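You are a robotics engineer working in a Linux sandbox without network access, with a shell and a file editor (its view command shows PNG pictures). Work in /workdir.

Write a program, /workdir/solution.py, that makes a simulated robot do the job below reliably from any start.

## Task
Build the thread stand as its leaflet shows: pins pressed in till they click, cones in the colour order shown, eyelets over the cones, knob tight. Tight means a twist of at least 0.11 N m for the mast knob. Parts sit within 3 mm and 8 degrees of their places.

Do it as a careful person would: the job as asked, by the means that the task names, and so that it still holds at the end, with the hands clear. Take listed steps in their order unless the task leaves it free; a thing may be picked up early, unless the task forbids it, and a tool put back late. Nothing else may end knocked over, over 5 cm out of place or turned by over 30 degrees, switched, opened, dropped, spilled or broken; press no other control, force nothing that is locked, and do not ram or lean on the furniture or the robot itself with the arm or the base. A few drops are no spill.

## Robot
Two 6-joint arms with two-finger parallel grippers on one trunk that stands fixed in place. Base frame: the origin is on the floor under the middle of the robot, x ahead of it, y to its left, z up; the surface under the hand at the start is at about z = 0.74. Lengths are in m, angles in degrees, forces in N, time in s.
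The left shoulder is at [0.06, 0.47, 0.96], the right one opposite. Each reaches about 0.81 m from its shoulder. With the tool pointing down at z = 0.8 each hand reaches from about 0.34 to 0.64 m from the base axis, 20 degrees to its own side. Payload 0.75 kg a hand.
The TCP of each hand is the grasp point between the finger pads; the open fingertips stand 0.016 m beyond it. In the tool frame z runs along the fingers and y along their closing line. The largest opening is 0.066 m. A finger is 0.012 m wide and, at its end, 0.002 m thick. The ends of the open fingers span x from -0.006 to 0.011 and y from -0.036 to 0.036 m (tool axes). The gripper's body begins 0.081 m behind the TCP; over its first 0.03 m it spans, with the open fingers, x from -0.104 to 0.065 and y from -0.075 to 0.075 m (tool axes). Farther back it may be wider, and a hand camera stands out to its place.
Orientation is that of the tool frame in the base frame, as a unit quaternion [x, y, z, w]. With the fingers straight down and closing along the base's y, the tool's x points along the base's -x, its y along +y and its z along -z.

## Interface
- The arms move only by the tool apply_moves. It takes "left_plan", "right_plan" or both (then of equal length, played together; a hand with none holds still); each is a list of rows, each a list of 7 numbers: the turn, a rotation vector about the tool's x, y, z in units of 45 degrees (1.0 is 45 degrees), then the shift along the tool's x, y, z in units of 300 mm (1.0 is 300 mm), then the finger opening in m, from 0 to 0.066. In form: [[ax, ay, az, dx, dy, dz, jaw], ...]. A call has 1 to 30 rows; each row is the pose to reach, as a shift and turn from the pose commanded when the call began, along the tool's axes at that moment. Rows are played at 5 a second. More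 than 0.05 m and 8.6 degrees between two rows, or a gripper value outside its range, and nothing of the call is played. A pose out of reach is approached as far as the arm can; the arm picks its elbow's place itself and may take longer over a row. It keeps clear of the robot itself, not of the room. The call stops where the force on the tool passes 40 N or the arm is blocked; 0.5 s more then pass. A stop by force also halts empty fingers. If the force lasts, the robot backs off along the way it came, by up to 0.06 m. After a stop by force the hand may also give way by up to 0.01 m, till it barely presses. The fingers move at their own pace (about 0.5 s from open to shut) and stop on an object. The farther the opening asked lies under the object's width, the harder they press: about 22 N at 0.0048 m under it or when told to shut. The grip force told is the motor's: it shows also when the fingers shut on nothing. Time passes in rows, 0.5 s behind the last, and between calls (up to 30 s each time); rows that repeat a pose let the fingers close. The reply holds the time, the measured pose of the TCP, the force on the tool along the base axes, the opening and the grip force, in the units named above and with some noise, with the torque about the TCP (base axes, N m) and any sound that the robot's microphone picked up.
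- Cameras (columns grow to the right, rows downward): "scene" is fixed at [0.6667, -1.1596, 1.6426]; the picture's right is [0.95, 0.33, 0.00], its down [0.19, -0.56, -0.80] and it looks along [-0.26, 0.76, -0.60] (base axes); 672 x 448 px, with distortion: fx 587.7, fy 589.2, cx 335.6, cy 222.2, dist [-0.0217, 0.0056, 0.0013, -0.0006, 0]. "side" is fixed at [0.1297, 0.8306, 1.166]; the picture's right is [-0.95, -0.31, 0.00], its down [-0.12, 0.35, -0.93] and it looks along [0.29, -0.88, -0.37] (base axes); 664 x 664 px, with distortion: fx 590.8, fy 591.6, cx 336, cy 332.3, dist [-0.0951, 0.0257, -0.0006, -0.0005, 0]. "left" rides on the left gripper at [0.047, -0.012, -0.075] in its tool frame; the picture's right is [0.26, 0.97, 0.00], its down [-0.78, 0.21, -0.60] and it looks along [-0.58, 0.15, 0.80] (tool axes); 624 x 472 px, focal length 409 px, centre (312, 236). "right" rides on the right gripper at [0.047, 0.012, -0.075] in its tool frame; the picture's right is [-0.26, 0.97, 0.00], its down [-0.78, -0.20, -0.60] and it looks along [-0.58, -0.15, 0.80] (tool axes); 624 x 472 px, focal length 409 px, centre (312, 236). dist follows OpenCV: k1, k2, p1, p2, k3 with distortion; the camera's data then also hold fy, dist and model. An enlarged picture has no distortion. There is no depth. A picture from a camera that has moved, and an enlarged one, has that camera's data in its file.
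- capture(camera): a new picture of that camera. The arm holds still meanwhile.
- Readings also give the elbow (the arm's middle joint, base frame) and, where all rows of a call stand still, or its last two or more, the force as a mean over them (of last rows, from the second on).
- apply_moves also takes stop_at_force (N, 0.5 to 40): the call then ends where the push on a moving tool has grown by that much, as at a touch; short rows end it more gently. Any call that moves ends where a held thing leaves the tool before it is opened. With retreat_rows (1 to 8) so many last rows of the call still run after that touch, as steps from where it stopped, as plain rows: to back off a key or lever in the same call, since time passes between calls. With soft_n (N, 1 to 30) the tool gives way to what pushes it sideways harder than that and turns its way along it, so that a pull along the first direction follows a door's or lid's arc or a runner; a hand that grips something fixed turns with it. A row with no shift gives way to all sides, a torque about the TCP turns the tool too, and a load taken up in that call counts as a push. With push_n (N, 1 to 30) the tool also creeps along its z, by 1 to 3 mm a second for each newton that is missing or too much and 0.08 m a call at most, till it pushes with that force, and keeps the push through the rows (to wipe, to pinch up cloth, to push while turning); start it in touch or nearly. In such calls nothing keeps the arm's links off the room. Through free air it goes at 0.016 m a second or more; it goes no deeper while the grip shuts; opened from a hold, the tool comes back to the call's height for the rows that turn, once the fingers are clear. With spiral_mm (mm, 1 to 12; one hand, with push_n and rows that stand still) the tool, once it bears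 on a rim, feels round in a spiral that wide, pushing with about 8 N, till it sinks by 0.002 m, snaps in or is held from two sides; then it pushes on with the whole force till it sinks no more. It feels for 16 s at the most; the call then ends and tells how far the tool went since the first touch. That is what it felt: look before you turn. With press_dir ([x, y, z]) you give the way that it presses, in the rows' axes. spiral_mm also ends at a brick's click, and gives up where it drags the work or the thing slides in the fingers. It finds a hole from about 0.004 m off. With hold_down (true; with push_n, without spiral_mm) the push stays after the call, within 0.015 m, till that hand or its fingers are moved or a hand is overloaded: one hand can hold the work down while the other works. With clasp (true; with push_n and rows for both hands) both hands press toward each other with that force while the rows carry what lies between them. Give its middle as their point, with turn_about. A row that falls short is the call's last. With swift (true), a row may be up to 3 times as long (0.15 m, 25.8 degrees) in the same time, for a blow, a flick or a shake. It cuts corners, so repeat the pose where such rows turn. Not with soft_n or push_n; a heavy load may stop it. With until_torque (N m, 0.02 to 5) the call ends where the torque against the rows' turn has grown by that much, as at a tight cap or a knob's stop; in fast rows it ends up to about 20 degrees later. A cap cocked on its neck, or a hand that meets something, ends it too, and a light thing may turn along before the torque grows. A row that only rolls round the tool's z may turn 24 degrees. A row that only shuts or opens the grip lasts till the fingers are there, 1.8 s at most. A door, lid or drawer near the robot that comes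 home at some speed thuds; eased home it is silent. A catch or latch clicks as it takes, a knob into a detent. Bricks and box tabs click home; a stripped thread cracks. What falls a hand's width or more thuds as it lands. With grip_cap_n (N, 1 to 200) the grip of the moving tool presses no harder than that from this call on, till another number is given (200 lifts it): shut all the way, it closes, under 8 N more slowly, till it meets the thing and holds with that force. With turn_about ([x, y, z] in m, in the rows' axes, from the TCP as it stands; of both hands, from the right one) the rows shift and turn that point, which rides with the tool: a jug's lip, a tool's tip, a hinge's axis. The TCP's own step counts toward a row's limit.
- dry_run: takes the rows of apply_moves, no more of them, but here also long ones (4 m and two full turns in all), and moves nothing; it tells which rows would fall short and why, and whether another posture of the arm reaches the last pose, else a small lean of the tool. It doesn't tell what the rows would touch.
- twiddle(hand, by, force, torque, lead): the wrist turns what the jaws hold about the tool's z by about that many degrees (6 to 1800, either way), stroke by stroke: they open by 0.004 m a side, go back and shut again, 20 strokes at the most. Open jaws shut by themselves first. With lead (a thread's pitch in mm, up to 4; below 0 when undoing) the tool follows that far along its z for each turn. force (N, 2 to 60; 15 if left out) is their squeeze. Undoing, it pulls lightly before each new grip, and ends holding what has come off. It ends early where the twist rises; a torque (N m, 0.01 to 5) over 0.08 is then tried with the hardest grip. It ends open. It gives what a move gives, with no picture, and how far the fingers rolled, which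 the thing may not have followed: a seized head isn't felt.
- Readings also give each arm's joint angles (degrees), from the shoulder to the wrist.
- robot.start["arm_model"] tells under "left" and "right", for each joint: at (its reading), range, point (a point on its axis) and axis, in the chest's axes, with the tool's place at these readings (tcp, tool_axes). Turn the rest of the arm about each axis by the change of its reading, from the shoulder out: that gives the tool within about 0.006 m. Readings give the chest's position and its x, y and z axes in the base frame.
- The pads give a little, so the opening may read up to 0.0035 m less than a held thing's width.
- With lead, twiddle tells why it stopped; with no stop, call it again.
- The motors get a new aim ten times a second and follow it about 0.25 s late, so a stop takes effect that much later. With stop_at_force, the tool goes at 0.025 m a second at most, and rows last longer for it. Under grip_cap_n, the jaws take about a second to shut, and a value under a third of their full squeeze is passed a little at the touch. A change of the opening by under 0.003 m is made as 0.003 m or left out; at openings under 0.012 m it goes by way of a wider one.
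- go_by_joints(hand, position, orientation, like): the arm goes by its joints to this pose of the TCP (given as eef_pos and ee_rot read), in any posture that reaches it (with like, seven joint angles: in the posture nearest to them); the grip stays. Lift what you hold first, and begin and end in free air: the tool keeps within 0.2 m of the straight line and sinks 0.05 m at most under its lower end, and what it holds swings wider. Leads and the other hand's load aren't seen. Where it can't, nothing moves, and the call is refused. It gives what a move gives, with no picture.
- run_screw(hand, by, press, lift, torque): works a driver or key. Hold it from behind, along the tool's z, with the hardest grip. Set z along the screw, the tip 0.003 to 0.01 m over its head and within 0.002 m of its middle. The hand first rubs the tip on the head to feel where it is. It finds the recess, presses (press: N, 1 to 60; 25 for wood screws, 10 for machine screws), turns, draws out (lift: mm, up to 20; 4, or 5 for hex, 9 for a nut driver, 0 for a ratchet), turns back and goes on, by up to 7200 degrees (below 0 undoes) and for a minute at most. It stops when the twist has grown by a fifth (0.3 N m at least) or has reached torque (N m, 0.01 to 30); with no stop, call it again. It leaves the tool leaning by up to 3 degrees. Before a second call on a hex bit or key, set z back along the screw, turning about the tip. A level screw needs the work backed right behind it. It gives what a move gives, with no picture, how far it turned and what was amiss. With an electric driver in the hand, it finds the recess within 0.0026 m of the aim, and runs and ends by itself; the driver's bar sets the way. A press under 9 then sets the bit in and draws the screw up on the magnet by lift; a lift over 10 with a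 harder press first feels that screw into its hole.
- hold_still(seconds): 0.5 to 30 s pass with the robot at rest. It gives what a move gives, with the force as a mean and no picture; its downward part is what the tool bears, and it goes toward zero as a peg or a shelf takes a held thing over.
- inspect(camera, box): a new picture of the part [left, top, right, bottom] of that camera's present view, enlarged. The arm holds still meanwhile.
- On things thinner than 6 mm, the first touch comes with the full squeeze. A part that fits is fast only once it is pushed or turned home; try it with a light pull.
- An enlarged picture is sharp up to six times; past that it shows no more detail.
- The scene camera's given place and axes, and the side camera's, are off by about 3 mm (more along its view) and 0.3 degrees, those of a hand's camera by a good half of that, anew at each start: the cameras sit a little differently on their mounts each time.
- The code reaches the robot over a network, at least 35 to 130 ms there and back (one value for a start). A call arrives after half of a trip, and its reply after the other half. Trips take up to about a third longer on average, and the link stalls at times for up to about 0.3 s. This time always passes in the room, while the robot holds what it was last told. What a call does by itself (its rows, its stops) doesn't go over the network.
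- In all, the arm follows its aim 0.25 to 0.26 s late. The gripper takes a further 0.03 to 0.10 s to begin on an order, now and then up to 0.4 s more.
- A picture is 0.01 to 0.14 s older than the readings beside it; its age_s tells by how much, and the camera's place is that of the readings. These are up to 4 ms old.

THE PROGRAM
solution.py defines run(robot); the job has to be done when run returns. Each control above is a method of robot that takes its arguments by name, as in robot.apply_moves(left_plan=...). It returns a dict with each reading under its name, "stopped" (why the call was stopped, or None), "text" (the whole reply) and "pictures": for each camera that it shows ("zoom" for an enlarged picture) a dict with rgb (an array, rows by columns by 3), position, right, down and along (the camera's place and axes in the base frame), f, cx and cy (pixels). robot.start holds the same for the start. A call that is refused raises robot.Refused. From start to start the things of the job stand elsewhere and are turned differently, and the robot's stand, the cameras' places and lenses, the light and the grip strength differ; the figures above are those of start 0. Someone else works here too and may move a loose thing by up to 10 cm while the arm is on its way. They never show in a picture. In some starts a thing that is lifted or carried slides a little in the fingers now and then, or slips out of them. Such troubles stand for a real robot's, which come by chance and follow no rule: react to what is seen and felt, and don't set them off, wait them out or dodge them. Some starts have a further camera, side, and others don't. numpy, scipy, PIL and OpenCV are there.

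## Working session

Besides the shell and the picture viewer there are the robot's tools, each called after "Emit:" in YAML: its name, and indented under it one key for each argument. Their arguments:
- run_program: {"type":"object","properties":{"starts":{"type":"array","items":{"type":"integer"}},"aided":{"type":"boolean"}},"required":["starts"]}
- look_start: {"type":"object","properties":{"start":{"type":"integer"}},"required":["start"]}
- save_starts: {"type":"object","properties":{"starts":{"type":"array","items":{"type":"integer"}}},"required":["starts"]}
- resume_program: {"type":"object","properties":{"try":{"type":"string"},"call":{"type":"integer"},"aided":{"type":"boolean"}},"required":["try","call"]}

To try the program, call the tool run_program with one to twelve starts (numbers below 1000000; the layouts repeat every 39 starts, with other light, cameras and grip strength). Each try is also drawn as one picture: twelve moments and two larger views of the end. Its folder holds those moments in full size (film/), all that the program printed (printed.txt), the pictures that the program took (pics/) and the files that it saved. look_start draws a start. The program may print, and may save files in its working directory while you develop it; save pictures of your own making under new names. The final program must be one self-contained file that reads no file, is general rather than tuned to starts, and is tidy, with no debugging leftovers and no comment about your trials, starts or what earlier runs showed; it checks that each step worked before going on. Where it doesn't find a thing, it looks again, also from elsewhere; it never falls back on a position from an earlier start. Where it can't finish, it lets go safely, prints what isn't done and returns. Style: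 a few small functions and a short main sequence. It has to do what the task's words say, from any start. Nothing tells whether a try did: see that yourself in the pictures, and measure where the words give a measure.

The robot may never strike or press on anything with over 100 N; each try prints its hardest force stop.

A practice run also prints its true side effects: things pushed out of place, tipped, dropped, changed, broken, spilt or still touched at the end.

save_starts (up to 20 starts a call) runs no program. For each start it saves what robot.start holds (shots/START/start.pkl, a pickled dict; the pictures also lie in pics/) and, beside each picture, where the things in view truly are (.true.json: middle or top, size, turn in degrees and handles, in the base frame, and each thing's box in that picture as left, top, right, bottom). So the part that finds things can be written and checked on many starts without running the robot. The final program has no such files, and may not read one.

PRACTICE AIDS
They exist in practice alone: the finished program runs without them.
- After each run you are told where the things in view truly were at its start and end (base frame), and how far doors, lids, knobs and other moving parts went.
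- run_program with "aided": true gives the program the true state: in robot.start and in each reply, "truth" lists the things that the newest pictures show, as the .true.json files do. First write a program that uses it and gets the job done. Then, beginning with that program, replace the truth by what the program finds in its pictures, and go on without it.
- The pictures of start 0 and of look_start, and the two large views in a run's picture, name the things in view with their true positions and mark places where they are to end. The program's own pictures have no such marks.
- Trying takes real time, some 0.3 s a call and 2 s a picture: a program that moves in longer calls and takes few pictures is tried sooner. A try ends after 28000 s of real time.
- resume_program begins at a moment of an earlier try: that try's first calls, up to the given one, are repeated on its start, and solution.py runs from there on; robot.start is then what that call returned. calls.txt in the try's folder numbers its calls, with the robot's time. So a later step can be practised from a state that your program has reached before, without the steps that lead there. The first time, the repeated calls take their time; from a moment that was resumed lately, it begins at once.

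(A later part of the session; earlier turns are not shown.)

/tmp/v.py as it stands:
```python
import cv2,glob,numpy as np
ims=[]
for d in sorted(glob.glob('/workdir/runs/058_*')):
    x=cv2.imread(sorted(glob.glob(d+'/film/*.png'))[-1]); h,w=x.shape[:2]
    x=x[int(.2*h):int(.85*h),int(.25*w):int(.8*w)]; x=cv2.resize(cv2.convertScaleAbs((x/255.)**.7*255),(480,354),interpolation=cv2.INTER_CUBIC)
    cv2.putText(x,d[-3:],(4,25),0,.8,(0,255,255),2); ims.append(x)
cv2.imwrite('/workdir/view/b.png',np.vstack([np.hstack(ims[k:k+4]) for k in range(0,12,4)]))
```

Emit:
run_program:
  starts: [190,191,192,193,194,195,196,197,198,199,200,201]

```text
start 190: the program ran to its end; ended at 2031 s after 1143 calls; force stops 0; side effects: none; picture: runs/060_start190/film.png
truly, at the start (base frame, m): felt pad middle [0.433, -0.308, 0.744], turned 40.0 degrees; cone holder middle [0.446, -0.107, 0.759], turned 29.0 degrees; overlock cone middle [0.513, 0.384, 0.795], turned -63.0 degrees; felt pad middle [0.428, -0.203, 0.744], turned -92.0 degrees; cone holder middle [0.335, -0.265, 0.759], turned -112.0 degrees; overlock cone middle [0.42, 0.495, 0.795], turned 3.0 degrees; felt pad middle [0.284, -0.115, 0.744], turned -97.0 degrees; cone holder middle [0.335, -0.192, 0.759], turned -80.0 degrees; overlock cone middle [0.645, 0.452, 0.795], turned -138.0 degrees; felt pad middle [0.303, -0.033, 0.744], turned -88.0 degrees; cone holder middle [0.556, -0.009, 0.759], turned -82.0 degrees; overlock cone middle [0.535, 0.574, 0.795], turned -73.0 degrees; mast middle [0.54, -0.316, 0.856], turned -89.0 degrees; guide bar middle [0.326, 0.457, 0.746], turned -93.0 degrees; wound bobbin middle [0.316, 0.061, 0.745], turned -62.0 degrees; spool pin middle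 [0.537, -0.116, 0.795], turned -89.0 degrees
truly, at the end (base frame, m): felt pad middle [0.441, 0.006, 0.766], turned 163.0 degrees; cone holder middle [0.442, 0.265, 0.788], turned -42.0 degrees; overlock cone middle [0.443, 0.265, 0.825], turned 12.0 degrees; felt pad middle [0.442, 0.264, 0.766], turned -45.0 degrees; cone holder middle [0.442, 0.007, 0.788], turned 8.0 degrees; overlock cone middle [0.441, 0.179, 0.825], turned 31.0 degrees; felt pad middle [0.442, 0.092, 0.766], turned -92.0 degrees; cone holder middle [0.442, 0.092, 0.788], turned 41.0 degrees; overlock cone middle [0.442, 0.092, 0.825], turned -156.0 degrees; felt pad middle [0.442, 0.178, 0.766], turned -84.0 degrees; cone holder middle [0.441, 0.178, 0.788], turned -172.0 degrees; overlock cone middle [0.442, 0.007, 0.825], turned 142.0 degrees; mast middle [0.502, 0.135, 0.856], turned 90.0 degrees; guide bar middle [0.473, 0.135, 0.95], turned -90.0 degrees; wound bobbin middle [0.501, 0.006, 0.767], turned -14.0 degrees; spool pin middle [0.442, 0.264, 0.795], turned 9.0 degrees
   48 s  Colour order: pink cone, red cone, cream cone, purple cone
  137 s  In place: pin.
  226 s  In place: pin.
  289 s  In place: pin.
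  356 s  In place: pin.
  397 s  Trying again: the felt pad has turned in the fingers.
  443 s  Trying again: the felt pad has turned in the fingers.
  563 s  In place: felt pad.
  632 s  In place: felt pad.
  732 s  In place: felt pad.
  790 s  In place: felt pad.
  845 s  In place: cone holder.
  903 s  In place: cone holder.
  959 s  In place: cone holder.
 1019 s  In place: cone holder.
 1089 s  In place: bobbin.
 1202 s  In place: mast.
 1259 s  In place: red cone.
 1321 s  In place: cream cone.
 1381 s  In place: pink cone.
 1442 s  In place: purple cone.
 1491 s  In place: guide bar.
 1551 s  In place: knob.
 2021 s  The thread stand is built.

start 191: the program ran to its end; ended at 2147 s after 1242 calls; force stops 0; side effects: none; picture: runs/060_start191/film.png
truly, at the start (base frame, m): felt pad middle [0.686, -0.191, 0.744], turned 30.0 degrees; cone holder middle [0.415, -0.38, 0.759], turned 118.0 degrees; overlock cone middle [0.546, 0.393, 0.795], turned -178.0 degrees; felt pad middle [0.331, -0.323, 0.744], turned -107.0 degrees; cone holder middle [0.392, -0.231, 0.759], turned 152.0 degrees; overlock cone middle [0.445, 0.468, 0.795], turned 80.0 degrees; felt pad middle [0.392, -0.136, 0.744], turned -107.0 degrees; cone holder middle [0.311, -0.157, 0.759], turned 131.0 degrees; overlock cone middle [0.663, 0.507, 0.795], turned -72.0 degrees; felt pad middle [0.475, -0.236, 0.744], turned -180.0 degrees; cone holder middle [0.363, 0.114, 0.759], turned -170.0 degrees; overlock cone middle [0.54, 0.314, 0.795], turned -95.0 degrees; mast middle [0.571, -0.354, 0.856], turned -93.0 degrees; guide bar middle [0.351, 0.335, 0.746], turned -88.0 degrees; wound bobbin middle [0.298, 0.054, 0.745], turned -71.0 degrees; spool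 pin middle [0.583, -0.155, 0.795], turned -93.0 degrees
truly, at the end (base frame, m): felt pad middle [0.492, 0.214, 0.766], turned 179.0 degrees; cone holder middle [0.492, -0.044, 0.788], turned -100.0 degrees; overlock cone middle [0.492, 0.214, 0.825], turned -169.0 degrees; felt pad middle [0.492, -0.044, 0.766], turned 18.0 degrees; cone holder middle [0.492, 0.042, 0.788], turned -93.0 degrees; overlock cone middle [0.49, 0.128, 0.825], turned -98.0 degrees; felt pad middle [0.492, 0.128, 0.766], turned -11.0 degrees; cone holder middle [0.492, 0.214, 0.788], turned -104.0 degrees; overlock cone middle [0.492, 0.042, 0.825], turned -112.0 degrees; felt pad middle [0.492, 0.042, 0.766], turned -97.0 degrees; cone holder middle [0.491, 0.128, 0.788], turned -75.0 degrees; overlock cone middle [0.492, -0.043, 0.825], turned -53.0 degrees; mast middle [0.552, 0.085, 0.856], turned 92.0 degrees; guide bar middle [0.523, 0.085, 0.95], turned -91.0 degrees; wound bobbin middle [0.551, -0.044, 0.767], turned -132.0 degrees; spool pin middle [0.492, 0.214, 0.796], turned 51.0 degrees
   50 s  Colour order: pink cone, red cone, cream cone, purple cone
  193 s  In place: pin.
  263 s  In place: pin.
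  336 s  In place: pin.
  397 s  In place: pin.
  453 s  In place: felt pad.
  512 s  In place: felt pad.
  599 s  In place: felt pad.
  652 s  In place: felt pad.
  718 s  In place: cone holder.
  775 s  In place: cone holder.
  842 s  In place: cone holder.
  899 s  In place: cone holder.
  944 s  In place: bobbin.
 1108 s  In place: mast.
 1166 s  In place: red cone.
 1226 s  In place: cream cone.
 1282 s  In place: pink cone.
 1343 s  In place: purple cone.
 1531 s  In place: guide bar.
 1588 s  In place: knob.
 2140 s  The thread stand is built.

start 192: the program ran to its end; ended at 2136 s after 1257 calls; force stops 0; side effects: none; picture: runs/060_start192/film.png
truly, at the start (base frame, m): felt pad middle [0.68, -0.336, 0.744], turned 87.0 degrees; cone holder middle [0.626, -0.204, 0.759], turned 45.0 degrees; overlock cone middle [0.404, 0.3, 0.795], turned -39.0 degrees; felt pad middle [0.378, -0.306, 0.744], turned 157.0 degrees; cone holder middle [0.372, -0.389, 0.759], turned 24.0 degrees; overlock cone middle [0.499, 0.41, 0.795], turned -89.0 degrees; felt pad middle [0.378, -0.203, 0.744], turned 46.0 degrees; cone holder middle [0.3, -0.383, 0.759], turned 12.0 degrees; overlock cone middle [0.502, 0.269, 0.795], turned 143.0 degrees; felt pad middle [0.272, -0.073, 0.744], turned 65.0 degrees; cone holder middle [0.292, -0.316, 0.759], turned -85.0 degrees; overlock cone middle [0.696, 0.345, 0.795], turned 114.0 degrees; mast middle [0.537, -0.4, 0.856], turned -89.0 degrees; guide bar middle [0.28, 0.292, 0.746], turned -88.0 degrees; wound bobbin middle [0.271, 0.114, 0.745], turned 71.0 degrees; spool pin middle [0.534, -0.2, 0.795], turned -89.0 degrees
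truly, at the end (base frame, m): felt pad middle [0.441, -0.094, 0.766], turned 101.0 degrees; cone holder middle [0.442, -0.094, 0.788], turned 41.0 degrees; overlock cone middle [0.443, 0.165, 0.825], turned 41.0 degrees; felt pad middle [0.442, 0.164, 0.766], turned -55.0 degrees; cone holder middle [0.442, 0.078, 0.788], turned -39.0 degrees; overlock cone middle [0.443, 0.079, 0.825], turned -53.0 degrees; felt pad middle [0.441, -0.009, 0.766], turned 158.0 degrees; cone holder middle [0.442, 0.164, 0.788], turned 164.0 degrees; overlock cone middle [0.441, -0.008, 0.825], turned -138.0 degrees; felt pad middle [0.442, 0.078, 0.766], turned 133.0 degrees; cone holder middle [0.442, -0.008, 0.788], turned 31.0 degrees; overlock cone middle [0.443, -0.093, 0.825], turned 99.0 degrees; mast middle [0.502, 0.035, 0.856], turned -87.0 degrees; guide bar middle [0.473, 0.035, 0.95], turned -91.0 degrees; wound bobbin middle [0.501, -0.094, 0.767], turned 78.0 degrees; spool pin middle [0.442, 0.164, 0.795], turned 20.0 degrees
   49 s  Colour order: pink cone, red cone, cream cone, purple cone
  141 s  In place: pin.
  200 s  In place: pin.
  261 s  In place: pin.
  314 s  In place: pin.
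  367 s  In place: felt pad.
  425 s  In place: felt pad.
  484 s  In place: felt pad.
  540 s  In place: felt pad.
  596 s  In place: cone holder.
  657 s  In place: cone holder.
  766 s  In place: cone holder.
  818 s  In place: cone holder.
  868 s  In place: bobbin.
  959 s  In place: mast.
 1020 s  In place: red cone.
 1082 s  In place: cream cone.
 1140 s  In place: pink cone.
 1203 s  In place: purple cone.
 1411 s  Trying again: the guide bar does not go in.
 1479 s  In place: guide bar.
 1545 s  In place: knob.
 2125 s  The thread stand is built.

start 193: the program ran to its end; ended at 2591 s after 1417 calls; force stops 0; side effects: none; picture: runs/060_start193/film.png
truly, at the start (base frame, m): felt pad middle [0.339, -0.063, 0.744], turned -8.0 degrees; cone holder middle [0.753, -0.25, 0.759], turned 122.0 degrees; overlock cone middle [0.594, 0.376, 0.795], turned 83.0 degrees; felt pad middle [0.496, -0.253, 0.744], turned -99.0 degrees; cone holder middle [0.315, -0.354, 0.759], turned -42.0 degrees; overlock cone middle [0.461, 0.504, 0.795], turned -117.0 degrees; felt pad middle [0.479, -0.146, 0.744], turned -4.0 degrees; cone holder middle [0.383, -0.213, 0.759], turned -37.0 degrees; overlock cone middle [0.699, 0.422, 0.795], turned 75.0 degrees; felt pad middle [0.428, -0.366, 0.744], turned 177.0 degrees; cone holder middle [0.339, 0.121, 0.759], turned -51.0 degrees; overlock cone middle [0.51, 0.39, 0.795], turned -7.0 degrees; mast middle [0.585, -0.34, 0.856], turned -90.0 degrees; guide bar middle [0.34, 0.4, 0.746], turned -88.0 degrees; wound bobbin middle [0.348, 0.043, 0.745], turned 66.0 degrees; spool pin middle [0.585, -0.14, 0.795], turned -90.0 degrees
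truly, at the end (base frame, m): felt pad middle [0.491, 0.128, 0.766], turned -3.0 degrees; cone holder middle [0.492, -0.043, 0.788], turned 119.0 degrees; overlock cone middle [0.493, 0.214, 0.825], turned 61.0 degrees; felt pad middle [0.492, -0.043, 0.766], turned 21.0 degrees; cone holder middle [0.492, 0.214, 0.788], turned 104.0 degrees; overlock cone middle [0.492, 0.129, 0.825], turned 62.0 degrees; felt pad middle [0.492, 0.214, 0.766], turned 13.0 degrees; cone holder middle [0.492, 0.042, 0.788], turned 78.0 degrees; overlock cone middle [0.491, 0.042, 0.825], turned 40.0 degrees; felt pad middle [0.492, 0.042, 0.766], turned 85.0 degrees; cone holder middle [0.491, 0.128, 0.788], turned -143.0 degrees; overlock cone middle [0.493, -0.043, 0.825], turned -142.0 degrees; mast middle [0.552, 0.085, 0.856], turned 91.0 degrees; guide bar middle [0.523, 0.086, 0.95], turned -92.0 degrees; wound bobbin middle [0.551, -0.044, 0.767], turned 133.0 degrees; spool pin middle [0.492, 0.214, 0.795], turned 50.0 degrees
   49 s  Colour order: pink cone, red cone, cream cone, purple cone
  187 s  In place: pin.
  259 s  In place: pin.
  317 s  In place: pin.
  376 s  In place: pin.
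  423 s  In place: felt pad.
  468 s  Trying again: the felt pad has turned in the fingers.
  577 s  Trying again: the felt pad slipped out.
  922 s  In place: felt pad.
 1013 s  In place: felt pad.
 1018 s  Trying again: the felt pad is not where it was thought to be.
 1111 s  In place: felt pad.
 1167 s  In place: cone holder.
 1228 s  In place: cone holder.
 1331 s  In place: cone holder.
 1385 s  In place: cone holder.
 1438 s  In place: bobbin.
 1609 s  In place: mast.
 1729 s  In place: red cone.
 1788 s  In place: cream cone.
 1845 s  In place: pink cone.
 1916 s  In place: purple cone.
 1966 s  In place: guide bar.
 2020 s  In place: knob.
 2584 s  The thread stand is built.

start 194: the program ran to its end; ended at 2316 s after 1285 calls; force stops 0; side effects: none; picture: runs/060_start194/film.png
truly, at the start (base frame, m): felt pad middle [0.4, 0.017, 0.744], turned -89.0 degrees; cone holder middle [0.719, -0.279, 0.759], turned 14.0 degrees; overlock cone middle [0.615, 0.403, 0.795], turned -161.0 degrees; felt pad middle [0.473, -0.161, 0.744], turned -77.0 degrees; cone holder middle [0.727, -0.366, 0.759], turned 116.0 degrees; overlock cone middle [0.543, 0.549, 0.795], turned 49.0 degrees; felt pad middle [0.36, -0.205, 0.744], turned 13.0 degrees; cone holder middle [0.401, -0.079, 0.759], turned -177.0 degrees; overlock cone middle [0.639, 0.502, 0.795], turned 9.0 degrees; felt pad middle [0.443, -0.323, 0.744], turned -148.0 degrees; cone holder middle [0.428, 0.097, 0.759], turned 163.0 degrees; overlock cone middle [0.773, 0.373, 0.795], turned 146.0 degrees; mast middle [0.579, -0.324, 0.856], turned -93.0 degrees; guide bar middle [0.376, 0.355, 0.746], turned -89.0 degrees; wound bobbin middle [0.517, 0.318, 0.745],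 turned 47.0 degrees; spool pin middle [0.591, -0.124, 0.795], turned -93.0 degrees
truly, at the end (base frame, m): felt pad middle [0.541, 0.128, 0.766], turned -44.0 degrees; cone holder middle [0.542, 0.214, 0.788], turned 52.0 degrees; overlock cone middle [0.543, 0.215, 0.825], turned -178.0 degrees; felt pad middle [0.542, 0.214, 0.766], turned -27.0 degrees; cone holder middle [0.542, -0.044, 0.788], turned 146.0 degrees; overlock cone middle [0.541, 0.129, 0.825], turned 82.0 degrees; felt pad middle [0.541, -0.044, 0.766], turned 112.0 degrees; cone holder middle [0.542, 0.042, 0.788], turned -157.0 degrees; overlock cone middle [0.543, 0.043, 0.825], turned -7.0 degrees; felt pad middle [0.541, 0.042, 0.766], turned -16.0 degrees; cone holder middle [0.541, 0.128, 0.788], turned -135.0 degrees; overlock cone middle [0.542, -0.043, 0.825], turned 88.0 degrees; mast middle [0.602, 0.085, 0.856], turned 179.0 degrees; guide bar middle [0.573, 0.085, 0.95], turned -91.0 degrees; wound bobbin middle [0.602, -0.044, 0.767], turned 143.0 degrees; spool pin middle [0.542, 0.214, 0.795], turned -71.0 degrees
   48 s  Colour order: pink cone, red cone, cream cone, purple cone
  197 s  In place: pin.
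  276 s  In place: pin.
  353 s  In place: pin.
  416 s  In place: pin.
  462 s  In place: felt pad.
  521 s  In place: felt pad.
  606 s  In place: felt pad.
  666 s  In place: felt pad.
  719 s  In place: cone holder.
  776 s  In place: cone holder.
  884 s  In place: cone holder.
  944 s  In place: cone holder.
 1053 s  In place: bobbin.
 1165 s  In place: mast.
 1223 s  In place: red cone.
 1280 s  In place: cream cone.
 1338 s  In place: pink cone.
 1403 s  In place: purple cone.
 1462 s  In place: guide bar.
 1540 s  Trying again: the mast has moved.
 1652 s  In place: knob.
 2307 s  The thread stand is built.

start 195: the program ran to its end; ended at 1794 s after 1037 calls; force stops 0; side effects: none; picture: runs/060_start195/film.png
truly, at the start (base frame, m): felt pad middle [0.307, -0.322, 0.744], turned 17.0 degrees; cone holder middle [0.382, -0.517, 0.759], turned -79.0 degrees; overlock cone middle [0.473, 0.192, 0.795], turned 179.0 degrees; felt pad middle [0.616, -0.39, 0.744], turned -58.0 degrees; cone holder middle [0.39, -0.372, 0.759], turned 148.0 degrees; overlock cone middle [0.349, 0.36, 0.795], turned -179.0 degrees; felt pad middle [0.29, -0.522, 0.744], turned 129.0 degrees; cone holder middle [0.199, -0.508, 0.759], turned -165.0 degrees; overlock cone middle [0.459, 0.321, 0.795], turned 19.0 degrees; felt pad middle [0.214, -0.357, 0.744], turned 101.0 degrees; cone holder middle [0.299, -0.236, 0.759], turned 6.0 degrees; overlock cone middle [0.553, 0.283, 0.795], turned -136.0 degrees; mast middle [0.485, -0.49, 0.856], turned -90.0 degrees; guide bar middle [0.227, 0.245, 0.746], turned -91.0 degrees; wound bobbin middle [0.265, -0.055, 0.745], turned -123.0 degrees; spool pin middle [0.485, -0.29, 0.795], turned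 -90.0 degrees
truly, at the end (base frame, m): felt pad middle [0.392, -0.021, 0.766], turned -72.0 degrees; cone holder middle [0.392, 0.065, 0.788], turned -118.0 degrees; overlock cone middle [0.393, 0.064, 0.825], turned 163.0 degrees; felt pad middle [0.392, -0.108, 0.766], turned -34.0 degrees; cone holder middle [0.392, -0.021, 0.788], turned 80.0 degrees; overlock cone middle [0.393, -0.021, 0.825], turned -111.0 degrees; felt pad middle [0.392, 0.064, 0.766], turned -62.0 degrees; cone holder middle [0.393, -0.194, 0.788], turned -50.0 degrees; overlock cone middle [0.391, -0.107, 0.825], turned 89.0 degrees; felt pad middle [0.392, -0.194, 0.766], turned -122.0 degrees; cone holder middle [0.392, -0.107, 0.788], turned -100.0 degrees; overlock cone middle [0.393, -0.195, 0.825], turned 126.0 degrees; mast middle [0.452, -0.065, 0.856], turned -90.0 degrees; guide bar middle [0.423, -0.065, 0.95], turned -91.0 degrees; wound bobbin middle [0.452, -0.194, 0.767], turned -141.0 degrees; spool pin middle [0.392, 0.064, 0.795], turned 34.0 degrees
   47 s  Colour order: pink cone, red cone, cream cone, purple cone
  133 s  In place: pin.
  191 s  In place: pin.
  251 s  In place: pin.
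  326 s  In place: pin.
  380 s  In place: felt pad.
  433 s  In place: felt pad.
  487 s  In place: felt pad.
  549 s  In place: felt pad.
  604 s  In place: cone holder.
  664 s  In place: cone holder.
  725 s  In place: cone holder.
  773 s  In place: cone holder.
  826 s  In place: bobbin.
  950 s  In place: mast.
 1011 s  In place: red cone.
 1075 s  In place: cream cone.
 1127 s  In place: pink cone.
 1219 s  In place: purple cone.
 1286 s  In place: guide bar.
 1341 s  In place: knob.
 1786 s  The thread stand is built.

start 196: the program ran to its end; ended at 2228 s after 1221 calls; force stops 0; side effects: none; picture: runs/060_start196/film.png
truly, at the start (base frame, m): felt pad middle [0.453, -0.196, 0.744], turned 162.0 degrees; cone holder middle [0.33, -0.382, 0.759], turned 93.0 degrees; overlock cone middle [0.549, 0.298, 0.795], turned 123.0 degrees; felt pad middle [0.449, -0.292, 0.744], turned -43.0 degrees; cone holder middle [0.461, -0.385, 0.759], turned -72.0 degrees; overlock cone middle [0.759, 0.297, 0.795], turned -16.0 degrees; felt pad middle [0.356, -0.155, 0.744], turned -162.0 degrees; cone holder middle [0.664, -0.325, 0.759], turned -157.0 degrees; overlock cone middle [0.612, 0.429, 0.795], turned -20.0 degrees; felt pad middle [0.324, -0.287, 0.744], turned -71.0 degrees; cone holder middle [0.345, 0.097, 0.759], turned 67.0 degrees; overlock cone middle [0.464, 0.43, 0.795], turned 123.0 degrees; mast middle [0.573, -0.378, 0.856], turned -85.0 degrees; guide bar middle [0.345, 0.308, 0.746], turned -101.0 degrees; wound bobbin middle [0.418, 0.066, 0.745], turned -112.0 degrees; spool pin middle [0.554, -0.179, 0.795], turned -85.0 degrees
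truly, at the end (base frame, m): felt pad middle [0.491, 0.164, 0.766], turned -63.0 degrees; cone holder middle [0.492, 0.164, 0.788], turned -89.0 degrees; overlock cone middle [0.493, 0.165, 0.825], turned 102.0 degrees; felt pad middle [0.491, -0.009, 0.766], turned 83.0 degrees; cone holder middle [0.492, -0.008, 0.788], turned 66.0 degrees; overlock cone middle [0.492, 0.079, 0.825], turned -101.0 degrees; felt pad middle [0.491, 0.078, 0.766], turned -51.0 degrees; cone holder middle [0.492, -0.094, 0.788], turned -116.0 degrees; overlock cone middle [0.492, -0.008, 0.825], turned -129.0 degrees; felt pad middle [0.492, -0.094, 0.766], turned 44.0 degrees; overlock cone middle [0.494, -0.093, 0.825], turned -34.0 degrees; mast middle [0.552, 0.035, 0.856], turned -88.0 degrees; guide bar middle [0.523, 0.035, 0.95], turned -91.0 degrees; wound bobbin middle [0.552, -0.094, 0.767], turned -74.0 degrees; spool pin middle [0.492, 0.164, 0.795], turned 59.0 degrees; spool pin middle [0.492, 0.078, 0.795], turned -5.0 degrees
   50 s  Colour order: pink cone, red cone, cream cone, purple cone
  194 s  In place: pin.
  258 s  In place: pin.
  322 s  In place: pin.
  384 s  In place: pin.
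  442 s  In place: felt pad.
  493 s  In place: felt pad.
  579 s  In place: felt pad.
  627 s  In place: felt pad.
  684 s  In place: cone holder.
  740 s  In place: cone holder.
  832 s  In place: cone holder.
  885 s  In place: cone holder.
  940 s  In place: bobbin.
 1228 s  In place: mast.
 1287 s  In place: red cone.
 1354 s  In place: cream cone.
 1405 s  In place: pink cone.
 1477 s  In place: purple cone.
 1556 s  In place: guide bar.
 1617 s  In place: knob.
 2222 s  The thread stand is built.

start 197: the program ran to its end; ended at 1898 s after 1060 calls; force stops 0; side effects: none; picture: runs/060_start197/film.png
truly, at the start (base frame, m): felt pad middle [0.433, -0.297, 0.744], turned -105.0 degrees; cone holder middle [0.684, -0.506, 0.759], turned -49.0 degrees; overlock cone middle [0.522, 0.225, 0.795], turned -54.0 degrees; felt pad middle [0.435, -0.39, 0.744], turned -90.0 degrees; cone holder middle [0.293, -0.432, 0.759], turned 177.0 degrees; overlock cone middle [0.695, 0.261, 0.795], turned 170.0 degrees; felt pad middle [0.269, -0.255, 0.744], turned 65.0 degrees; cone holder middle [0.364, -0.459, 0.759], turned -70.0 degrees; overlock cone middle [0.571, 0.355, 0.795], turned -78.0 degrees; felt pad middle [0.411, -0.548, 0.744], turned -98.0 degrees; cone holder middle [0.294, -0.13, 0.759], turned -132.0 degrees; overlock cone middle [0.319, -0.01, 0.795], turned -85.0 degrees; mast middle [0.52, -0.528, 0.856], turned -94.0 degrees; guide bar middle [0.358, 0.339, 0.746], turned 90.0 degrees; wound bobbin middle [0.554, -0.047, 0.745], turned -160.0 degrees; spool pin middle [0.532, -0.328, 0.795], turned -94.0 degrees
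truly, at the end (base frame, m): felt pad middle [0.442, -0.022, 0.766], turned 166.0 degrees; cone holder middle [0.442, 0.064, 0.788], turned 33.0 degrees; overlock cone middle [0.443, 0.064, 0.825], turned -70.0 degrees; felt pad middle [0.442, 0.064, 0.766], turned 38.0 degrees; cone holder middle [0.442, -0.194, 0.788], turned 97.0 degrees; overlock cone middle [0.443, -0.021, 0.825], turned 143.0 degrees; felt pad middle [0.442, -0.194, 0.766], turned -40.0 degrees; cone holder middle [0.442, -0.108, 0.788], turned -135.0 degrees; overlock cone middle [0.441, -0.107, 0.825], turned 178.0 degrees; felt pad middle [0.442, -0.108, 0.766], turned 74.0 degrees; cone holder middle [0.443, -0.022, 0.788], turned -144.0 degrees; overlock cone middle [0.442, -0.194, 0.825], turned -106.0 degrees; mast middle [0.502, -0.065, 0.856], turned -87.0 degrees; guide bar middle [0.473, -0.064, 0.95], turned -92.0 degrees; wound bobbin middle [0.502, -0.194, 0.767], turned -95.0 degrees; spool pin middle [0.442, 0.064, 0.795], turned 33.0 degrees
   48 s  Colour order: pink cone, red cone, cream cone, purple cone
  180 s  In place: pin.
  243 s  In place: pin.
  303 s  In place: pin.
  368 s  In place: pin.
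  419 s  In place: felt pad.
  472 s  In place: felt pad.
  525 s  In place: felt pad.
  573 s  In place: felt pad.
  582 s  Trying again: the cone holder is not where it was thought to be.
  676 s  In place: cone holder.
  728 s  In place: cone holder.
  783 s  In place: cone holder.
  839 s  In place: cone holder.
  884 s  In place: bobbin.
  969 s  In place: mast.
 1025 s  In place: red cone.
 1089 s  In place: cream cone.
 1138 s  In place: pink cone.
 1193 s  In place: purple cone.
 1283 s  In place: guide bar.
 1341 s  In place: knob.
 1891 s  The thread stand is built.

start 198: the program ran to its end; ended at 2102 s after 1165 calls; force stops 0; side effects: none; picture: runs/060_start198/film.png
truly, at the start (base frame, m): felt pad middle [0.333, -0.074, 0.744], turned -146.0 degrees; cone holder middle [0.651, -0.402, 0.759], turned -146.0 degrees; overlock cone middle [0.376, 0.128, 0.795], turned 125.0 degrees; felt pad middle [0.443, -0.522, 0.744], turned 97.0 degrees; cone holder middle [0.329, -0.308, 0.759], turned -99.0 degrees; overlock cone middle [0.459, 0.236, 0.795], turned 125.0 degrees; felt pad middle [0.421, -0.237, 0.744], turned 99.0 degrees; cone holder middle [0.311, -0.496, 0.759], turned -76.0 degrees; overlock cone middle [0.496, 0.389, 0.795], turned 170.0 degrees; felt pad middle [0.39, -0.391, 0.744], turned -37.0 degrees; cone holder middle [0.321, -0.182, 0.759], turned -141.0 degrees; overlock cone middle [0.756, 0.264, 0.795], turned -42.0 degrees; mast middle [0.551, -0.43, 0.856], turned -88.0 degrees; guide bar middle [0.342, 0.377, 0.746], turned -86.0 degrees; wound bobbin middle [0.295, 0.124, 0.745], turned 124.0 degrees; spool pin middle [0.545, -0.23, 0.795], turned -88.0 degrees
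truly, at the end (base frame, m): felt pad middle [0.486, 0.023, 0.766], turned -120.0 degrees; cone holder middle [0.484, 0.11, 0.788], turned -32.0 degrees; overlock cone middle [0.483, 0.11, 0.825], turned 127.0 degrees; felt pad middle [0.488, -0.063, 0.766], turned -104.0 degrees; cone holder middle [0.488, -0.063, 0.788], turned 26.0 degrees; overlock cone middle [0.486, 0.023, 0.825], turned 22.0 degrees; felt pad middle [0.484, 0.109, 0.766], turned 65.0 degrees; cone holder middle [0.489, -0.149, 0.788], turned 74.0 degrees; overlock cone middle [0.487, -0.063, 0.825], turned 35.0 degrees; felt pad middle [0.49, -0.149, 0.766], turned 95.0 degrees; cone holder middle [0.486, 0.023, 0.788], turned -34.0 degrees; overlock cone middle [0.489, -0.149, 0.825], turned -165.0 degrees; mast middle [0.547, -0.018, 0.856], turned -176.0 degrees; guide bar middle [0.518, -0.018, 0.95], turned -91.0 degrees; wound bobbin middle [0.549, -0.148, 0.767], turned 77.0 degrees; spool pin middle [0.484, 0.109, 0.795], turned 10.0 degrees
   50 s  Colour order: pink cone, red cone, cream cone, purple cone
  163 s  In place: pin.
  228 s  In place: pin.
  305 s  In place: pin.
  362 s  In place: pin.
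  416 s  In place: felt pad.
  479 s  In place: felt pad.
  536 s  In place: felt pad.
  591 s  In place: felt pad.
  645 s  In place: cone holder.
  703 s  In place: cone holder.
  766 s  In place: cone holder.
  831 s  In place: cone holder.
  886 s  In place: bobbin.
  961 s  In place: mast.
 1026 s  In place: red cone.
 1091 s  In place: cream cone.
 1145 s  In place: pink cone.
 1164 s  Trying again: the purple cone slipped out.
 1299 s  In place: purple cone.
 1394 s  In place: guide bar.
 1452 s  In place: knob.
 2094 s  The thread stand is built.

start 199: the program ran to its end; ended at 1161 s after 727 calls; force stops 0; side effects: ts holder2 on the floor; picture: runs/060_start199/film.png
truly, at the start (base frame, m): felt pad middle [0.394, -0.128, 0.744], turned -2.0 degrees; cone holder middle [0.357, -0.364, 0.759], turned 176.0 degrees; overlock cone middle [0.57, 0.494, 0.795], turned 160.0 degrees; felt pad middle [0.486, -0.156, 0.744], turned -103.0 degrees; cone holder middle [0.499, -0.321, 0.759], turned -17.0 degrees; overlock cone middle [0.479, 0.507, 0.795], turned 115.0 degrees; felt pad middle [0.341, 0.017, 0.744], turned 157.0 degrees; cone holder middle [0.448, -0.397, 0.759], turned -106.0 degrees; overlock cone middle [0.584, 0.396, 0.795], turned -32.0 degrees; felt pad middle [0.343, -0.264, 0.744], turned -21.0 degrees; cone holder middle [0.318, -0.132, 0.759], turned 64.0 degrees; overlock cone middle [0.488, 0.326, 0.795], turned 96.0 degrees; mast middle [0.584, -0.34, 0.856], turned -90.0 degrees; guide bar middle [0.357, 0.411, 0.746], turned -81.0 degrees; wound bobbin middle [0.371, 0.159, 0.745], turned 111.0 degrees; spool pin middle [0.585, -0.14, 0.795], turned -90.0 degrees
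truly, at the end (base frame, m): felt pad middle [0.492, 0.214, 0.766], turned -50.0 degrees; cone holder middle [0.357, -0.364, 0.759], turned 176.0 degrees; overlock cone middle [0.57, 0.494, 0.795], turned 160.0 degrees; felt pad middle [0.492, -0.044, 0.766], turned -36.0 degrees; cone holder middle [0.499, -0.321, 0.759], turned -17.0 degrees; overlock cone middle [0.479, 0.507, 0.795], turned 115.0 degrees; felt pad middle [0.492, 0.129, 0.766], turned 177.0 degrees; cone holder middle [0.469, -0.151, 0.019], turned -78.0 degrees; overlock cone middle [0.584, 0.396, 0.795], turned -32.0 degrees; felt pad middle [0.492, 0.042, 0.766], turned 85.0 degrees; cone holder middle [0.492, 0.128, 0.789], turned 148.0 degrees; overlock cone middle [0.488, 0.326, 0.795], turned 96.0 degrees; mast middle [0.584, -0.34, 0.856], turned -90.0 degrees; guide bar middle [0.357, 0.411, 0.746], turned -81.0 degrees; wound bobbin middle [0.371, 0.159, 0.745], turned 111.0 degrees; spool pin middle [0.492, 0.214, 0.795], turned 49.0 degrees
   48 s  Colour order: pink cone, red cone, cream cone, purple cone
  203 s  In place: pin.
  294 s  In place: pin.
  354 s  In place: pin.
  414 s  In place: pin.
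  462 s  In place: felt pad.
  516 s  In place: felt pad.
  571 s  In place: felt pad.
  619 s  In place: felt pad.
  670 s  In place: cone holder.
  686 s  Trying again: the cone holder slipped out.
 1158 s  Stopped: the cone holder is lost. Not done: mast, cone holder, cone holder, cone holder, pink cone, red cone, purple cone, cream cone, bobbin, guide bar, knob, tightening the knob

start 200: the program ran to its end; ended at 2280 s after 1258 calls; force stops 0; side effects: none; picture: runs/060_start200/film.png
truly, at the start (base frame, m): felt pad middle [0.401, -0.243, 0.744], turned -171.0 degrees; cone holder middle [0.493, -0.227, 0.759], turned 170.0 degrees; overlock cone middle [0.678, 0.3, 0.795], turned -103.0 degrees; felt pad middle [0.756, -0.437, 0.744], turned -157.0 degrees; cone holder middle [0.477, -0.394, 0.759], turned 153.0 degrees; overlock cone middle [0.56, 0.275, 0.795], turned 20.0 degrees; felt pad middle [0.376, -0.046, 0.744], turned -12.0 degrees; cone holder middle [0.316, -0.466, 0.759], turned 15.0 degrees; overlock cone middle [0.582, 0.376, 0.795], turned -167.0 degrees; felt pad middle [0.335, -0.372, 0.744], turned -135.0 degrees; cone holder middle [0.434, -0.472, 0.759], turned -162.0 degrees; overlock cone middle [0.471, 0.225, 0.795], turned -96.0 degrees; mast middle [0.585, -0.44, 0.856], turned -90.0 degrees; guide bar middle [0.369, 0.223, 0.746], turned 90.0 degrees; wound bobbin middle [0.361, -0.181, 0.745], turned -22.0 degrees; spool pin middle [0.585, -0.24, 0.795], turned -90.0 degrees
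truly, at the end (base frame, m): felt pad middle [0.492, -0.058, 0.766], turned -69.0 degrees; cone holder middle [0.492, 0.114, 0.788], turned 135.0 degrees; overlock cone middle [0.493, 0.115, 0.825], turned -128.0 degrees; felt pad middle [0.492, -0.144, 0.766], turned -77.0 degrees; cone holder middle [0.492, 0.028, 0.788], turned -68.0 degrees; overlock cone middle [0.492, 0.029, 0.825], turned -38.0 degrees; felt pad middle [0.492, 0.028, 0.766], turned -5.0 degrees; cone holder middle [0.492, -0.144, 0.788], turned 165.0 degrees; overlock cone middle [0.492, -0.057, 0.825], turned 77.0 degrees; felt pad middle [0.492, 0.114, 0.766], turned 13.0 degrees; cone holder middle [0.492, -0.058, 0.788], turned -18.0 degrees; overlock cone middle [0.491, -0.144, 0.825], turned -149.0 degrees; mast middle [0.552, -0.015, 0.856], turned 179.0 degrees; guide bar middle [0.524, -0.015, 0.95], turned -91.0 degrees; wound bobbin middle [0.552, -0.144, 0.767], turned -139.0 degrees; spool pin middle [0.492, 0.114, 0.795], turned 0.0 degrees
   49 s  Colour order: pink cone, red cone, cream cone, purple cone
  141 s  In place: pin.
  206 s  In place: pin.
  263 s  In place: pin.
  328 s  In place: pin.
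  378 s  In place: felt pad.
  431 s  In place: felt pad.
  494 s  In place: felt pad.
  557 s  In place: felt pad.
  616 s  In place: cone holder.
  669 s  In place: cone holder.
  726 s  In place: cone holder.
  786 s  In place: cone holder.
  836 s  In place: bobbin.
  915 s  In place: mast.
  971 s  In place: red cone.
 1040 s  In place: cream cone.
 1095 s  In place: pink cone.
 1181 s  In place: purple cone.
 1296 s  Trying again: the guide bar has turned in the fingers.
 1527 s  In place: guide bar.
 1586 s  In place: knob.
 2273 s  The thread stand is built.

start 201: the program ran to its end; ended at 1895 s after 1055 calls; force stops 0; side effects: none; picture: runs/060_start201/film.png
truly, at the start (base frame, m): felt pad middle [0.428, -0.239, 0.744], turned -164.0 degrees; cone holder middle [0.687, -0.345, 0.759], turned -135.0 degrees; overlock cone middle [0.672, 0.353, 0.795], turned -84.0 degrees; felt pad middle [0.416, -0.334, 0.744], turned 117.0 degrees; cone holder middle [0.357, -0.427, 0.759], turned -134.0 degrees; overlock cone middle [0.531, 0.279, 0.795], turned -3.0 degrees; felt pad middle [0.295, -0.171, 0.744], turned 0.0 degrees; cone holder middle [0.279, -0.365, 0.759], turned 81.0 degrees; overlock cone middle [0.628, 0.476, 0.795], turned 86.0 degrees; felt pad middle [0.272, -0.286, 0.744], turned 21.0 degrees; cone holder middle [0.342, -0.1, 0.759], turned 172.0 degrees; overlock cone middle [0.283, 0.048, 0.795], turned 84.0 degrees; mast middle [0.535, -0.39, 0.856], turned -90.0 degrees; guide bar middle [0.35, 0.378, 0.746], turned -71.0 degrees; wound bobbin middle [0.358, 0.113, 0.745], turned -63.0 degrees; spool pin middle [0.535, -0.19, 0.795], turned -90.0 degrees
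truly, at the end (base frame, m): felt pad middle [0.442, 0.078, 0.766], turned -43.0 degrees; cone holder middle [0.442, 0.164, 0.788], turned -32.0 degrees; overlock cone middle [0.442, 0.164, 0.825], turned -135.0 degrees; felt pad middle [0.442, -0.008, 0.766], turned -111.0 degrees; cone holder middle [0.442, -0.008, 0.788], turned 10.0 degrees; overlock cone middle [0.443, 0.078, 0.825], turned -57.0 degrees; felt pad middle [0.442, 0.164, 0.766], turned -49.0 degrees; cone holder middle [0.442, -0.093, 0.788], turned -153.0 degrees; overlock cone middle [0.442, -0.008, 0.825], turned 50.0 degrees; felt pad middle [0.442, -0.094, 0.766], turned -84.0 degrees; cone holder middle [0.442, 0.078, 0.788], turned 173.0 degrees; overlock cone middle [0.441, -0.094, 0.825], turned 59.0 degrees; mast middle [0.502, 0.035, 0.856], turned -90.0 degrees; guide bar middle [0.474, 0.035, 0.95], turned -91.0 degrees; wound bobbin middle [0.502, -0.094, 0.767], turned -113.0 degrees; spool pin middle [0.442, 0.164, 0.795], turned 19.0 degrees
   48 s  Colour order: pink cone, red cone, cream cone, purple cone
  139 s  In place: pin.
  204 s  In place: pin.
  264 s  In place: pin.
  315 s  In place: pin.
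  376 s  In place: felt pad.
  434 s  In place: felt pad.
  487 s  In place: felt pad.
  541 s  In place: felt pad.
  587 s  In place: cone holder.
  641 s  In place: cone holder.
  701 s  In place: cone holder.
  750 s  In place: cone holder.
  866 s  In place: bobbin.
  991 s  In place: mast.
 1041 s  In place: red cone.
 1097 s  In place: cream cone.
 1148 s  In place: pink cone.
 1204 s  In place: purple cone.
 1252 s  In place: guide bar.
 1327 s  In place: knob.
 1887 s  The thread stand is built.
```

```bash
cd /workdir && cmp solution.py final_B.py && echo same && sed -i 's/058_\*/060_*/' /tmp/v.py && python /tmp/v.py; awk '$2>665 && $2<720' runs/060_start199/calls.txt | awk '{printf "%s:%s:%s ", $1, $2, substr($4,1,1)}'; echo; awk '$2>1235 && $2<1290' runs/060_start196/calls.txt | awk '{printf "%s:%s:%s ", $1, $2, substr($4,1,1)}'; echo; awk '$2>1145 && $2<1215' runs/060_start198/calls.txt | awk '{printf "%s:%s:%s ", $1, $2, substr($4,1,1)}'
```

```text
same
445:665.9:a 446:670.3:a 447:676.9:a 448:677.0:c 449:677.1:i 450:679.9:a 451:681.4:a 452:682.6:a 453:684.1:a 454:686.4:a 455:687.9:a 456:689.0:a 457:690.4:a 458:695.0:a 459:698.0:a 460:698.0:c 461:701.8:a 462:701.9:c 463:704.1:a 464:704.1:c 465:705.5:a 466:705.6:c 467:709.2:a 468:709.3:c 469:711.5:a 470:711.6:c 471:714.6:a 472:714.6:c 473:716.9:a 474:716.9:c 475:718.5:a 476:718.6:c 
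744:1235.1:a 745:1237.3:a 746:1238.5:a 747:1240.4:a 748:1242.0:a 749:1246.6:a 750:1254.0:a 751:1254.1:c 752:1254.2:c 753:1254.4:i 754:1254.5:i 755:1258.5:a 756:1259.8:a 757:1259.9:c 758:1260.0:c 759:1260.2:i 760:1260.3:i 761:1264.2:a 762:1265.6:a 763:1267.1:a 764:1268.5:a 765:1269.9:a 766:1271.2:a 767:1272.0:a 768:1273.0:a 769:1274.5:a 770:1274.6:c 771:1274.7:c 772:1274.8:i 773:1275.0:i 774:1283.3:a 775:1287.3:a 
715:1155.1:a 716:1155.2:c 717:1155.4:i 718:1159.0:a 719:1160.2:a 720:1161.7:a 721:1163.9:a 722:1165.2:a 723:1166.6:a 724:1168.3:a 725:1171.7:a 726:1174.8:a 727:1174.9:c 728:1178.8:a 729:1178.9:c 730:1181.1:a 731:1181.2:c 732:1182.7:a 733:1182.8:c 734:1186.5:a 735:1186.6:c 736:1188.9:a 737:1189.0:c 738:1192.1:a 739:1192.2:c 740:1194.5:a 741:1194.6:c 742:1196.3:a 743:1196.4:c 
```

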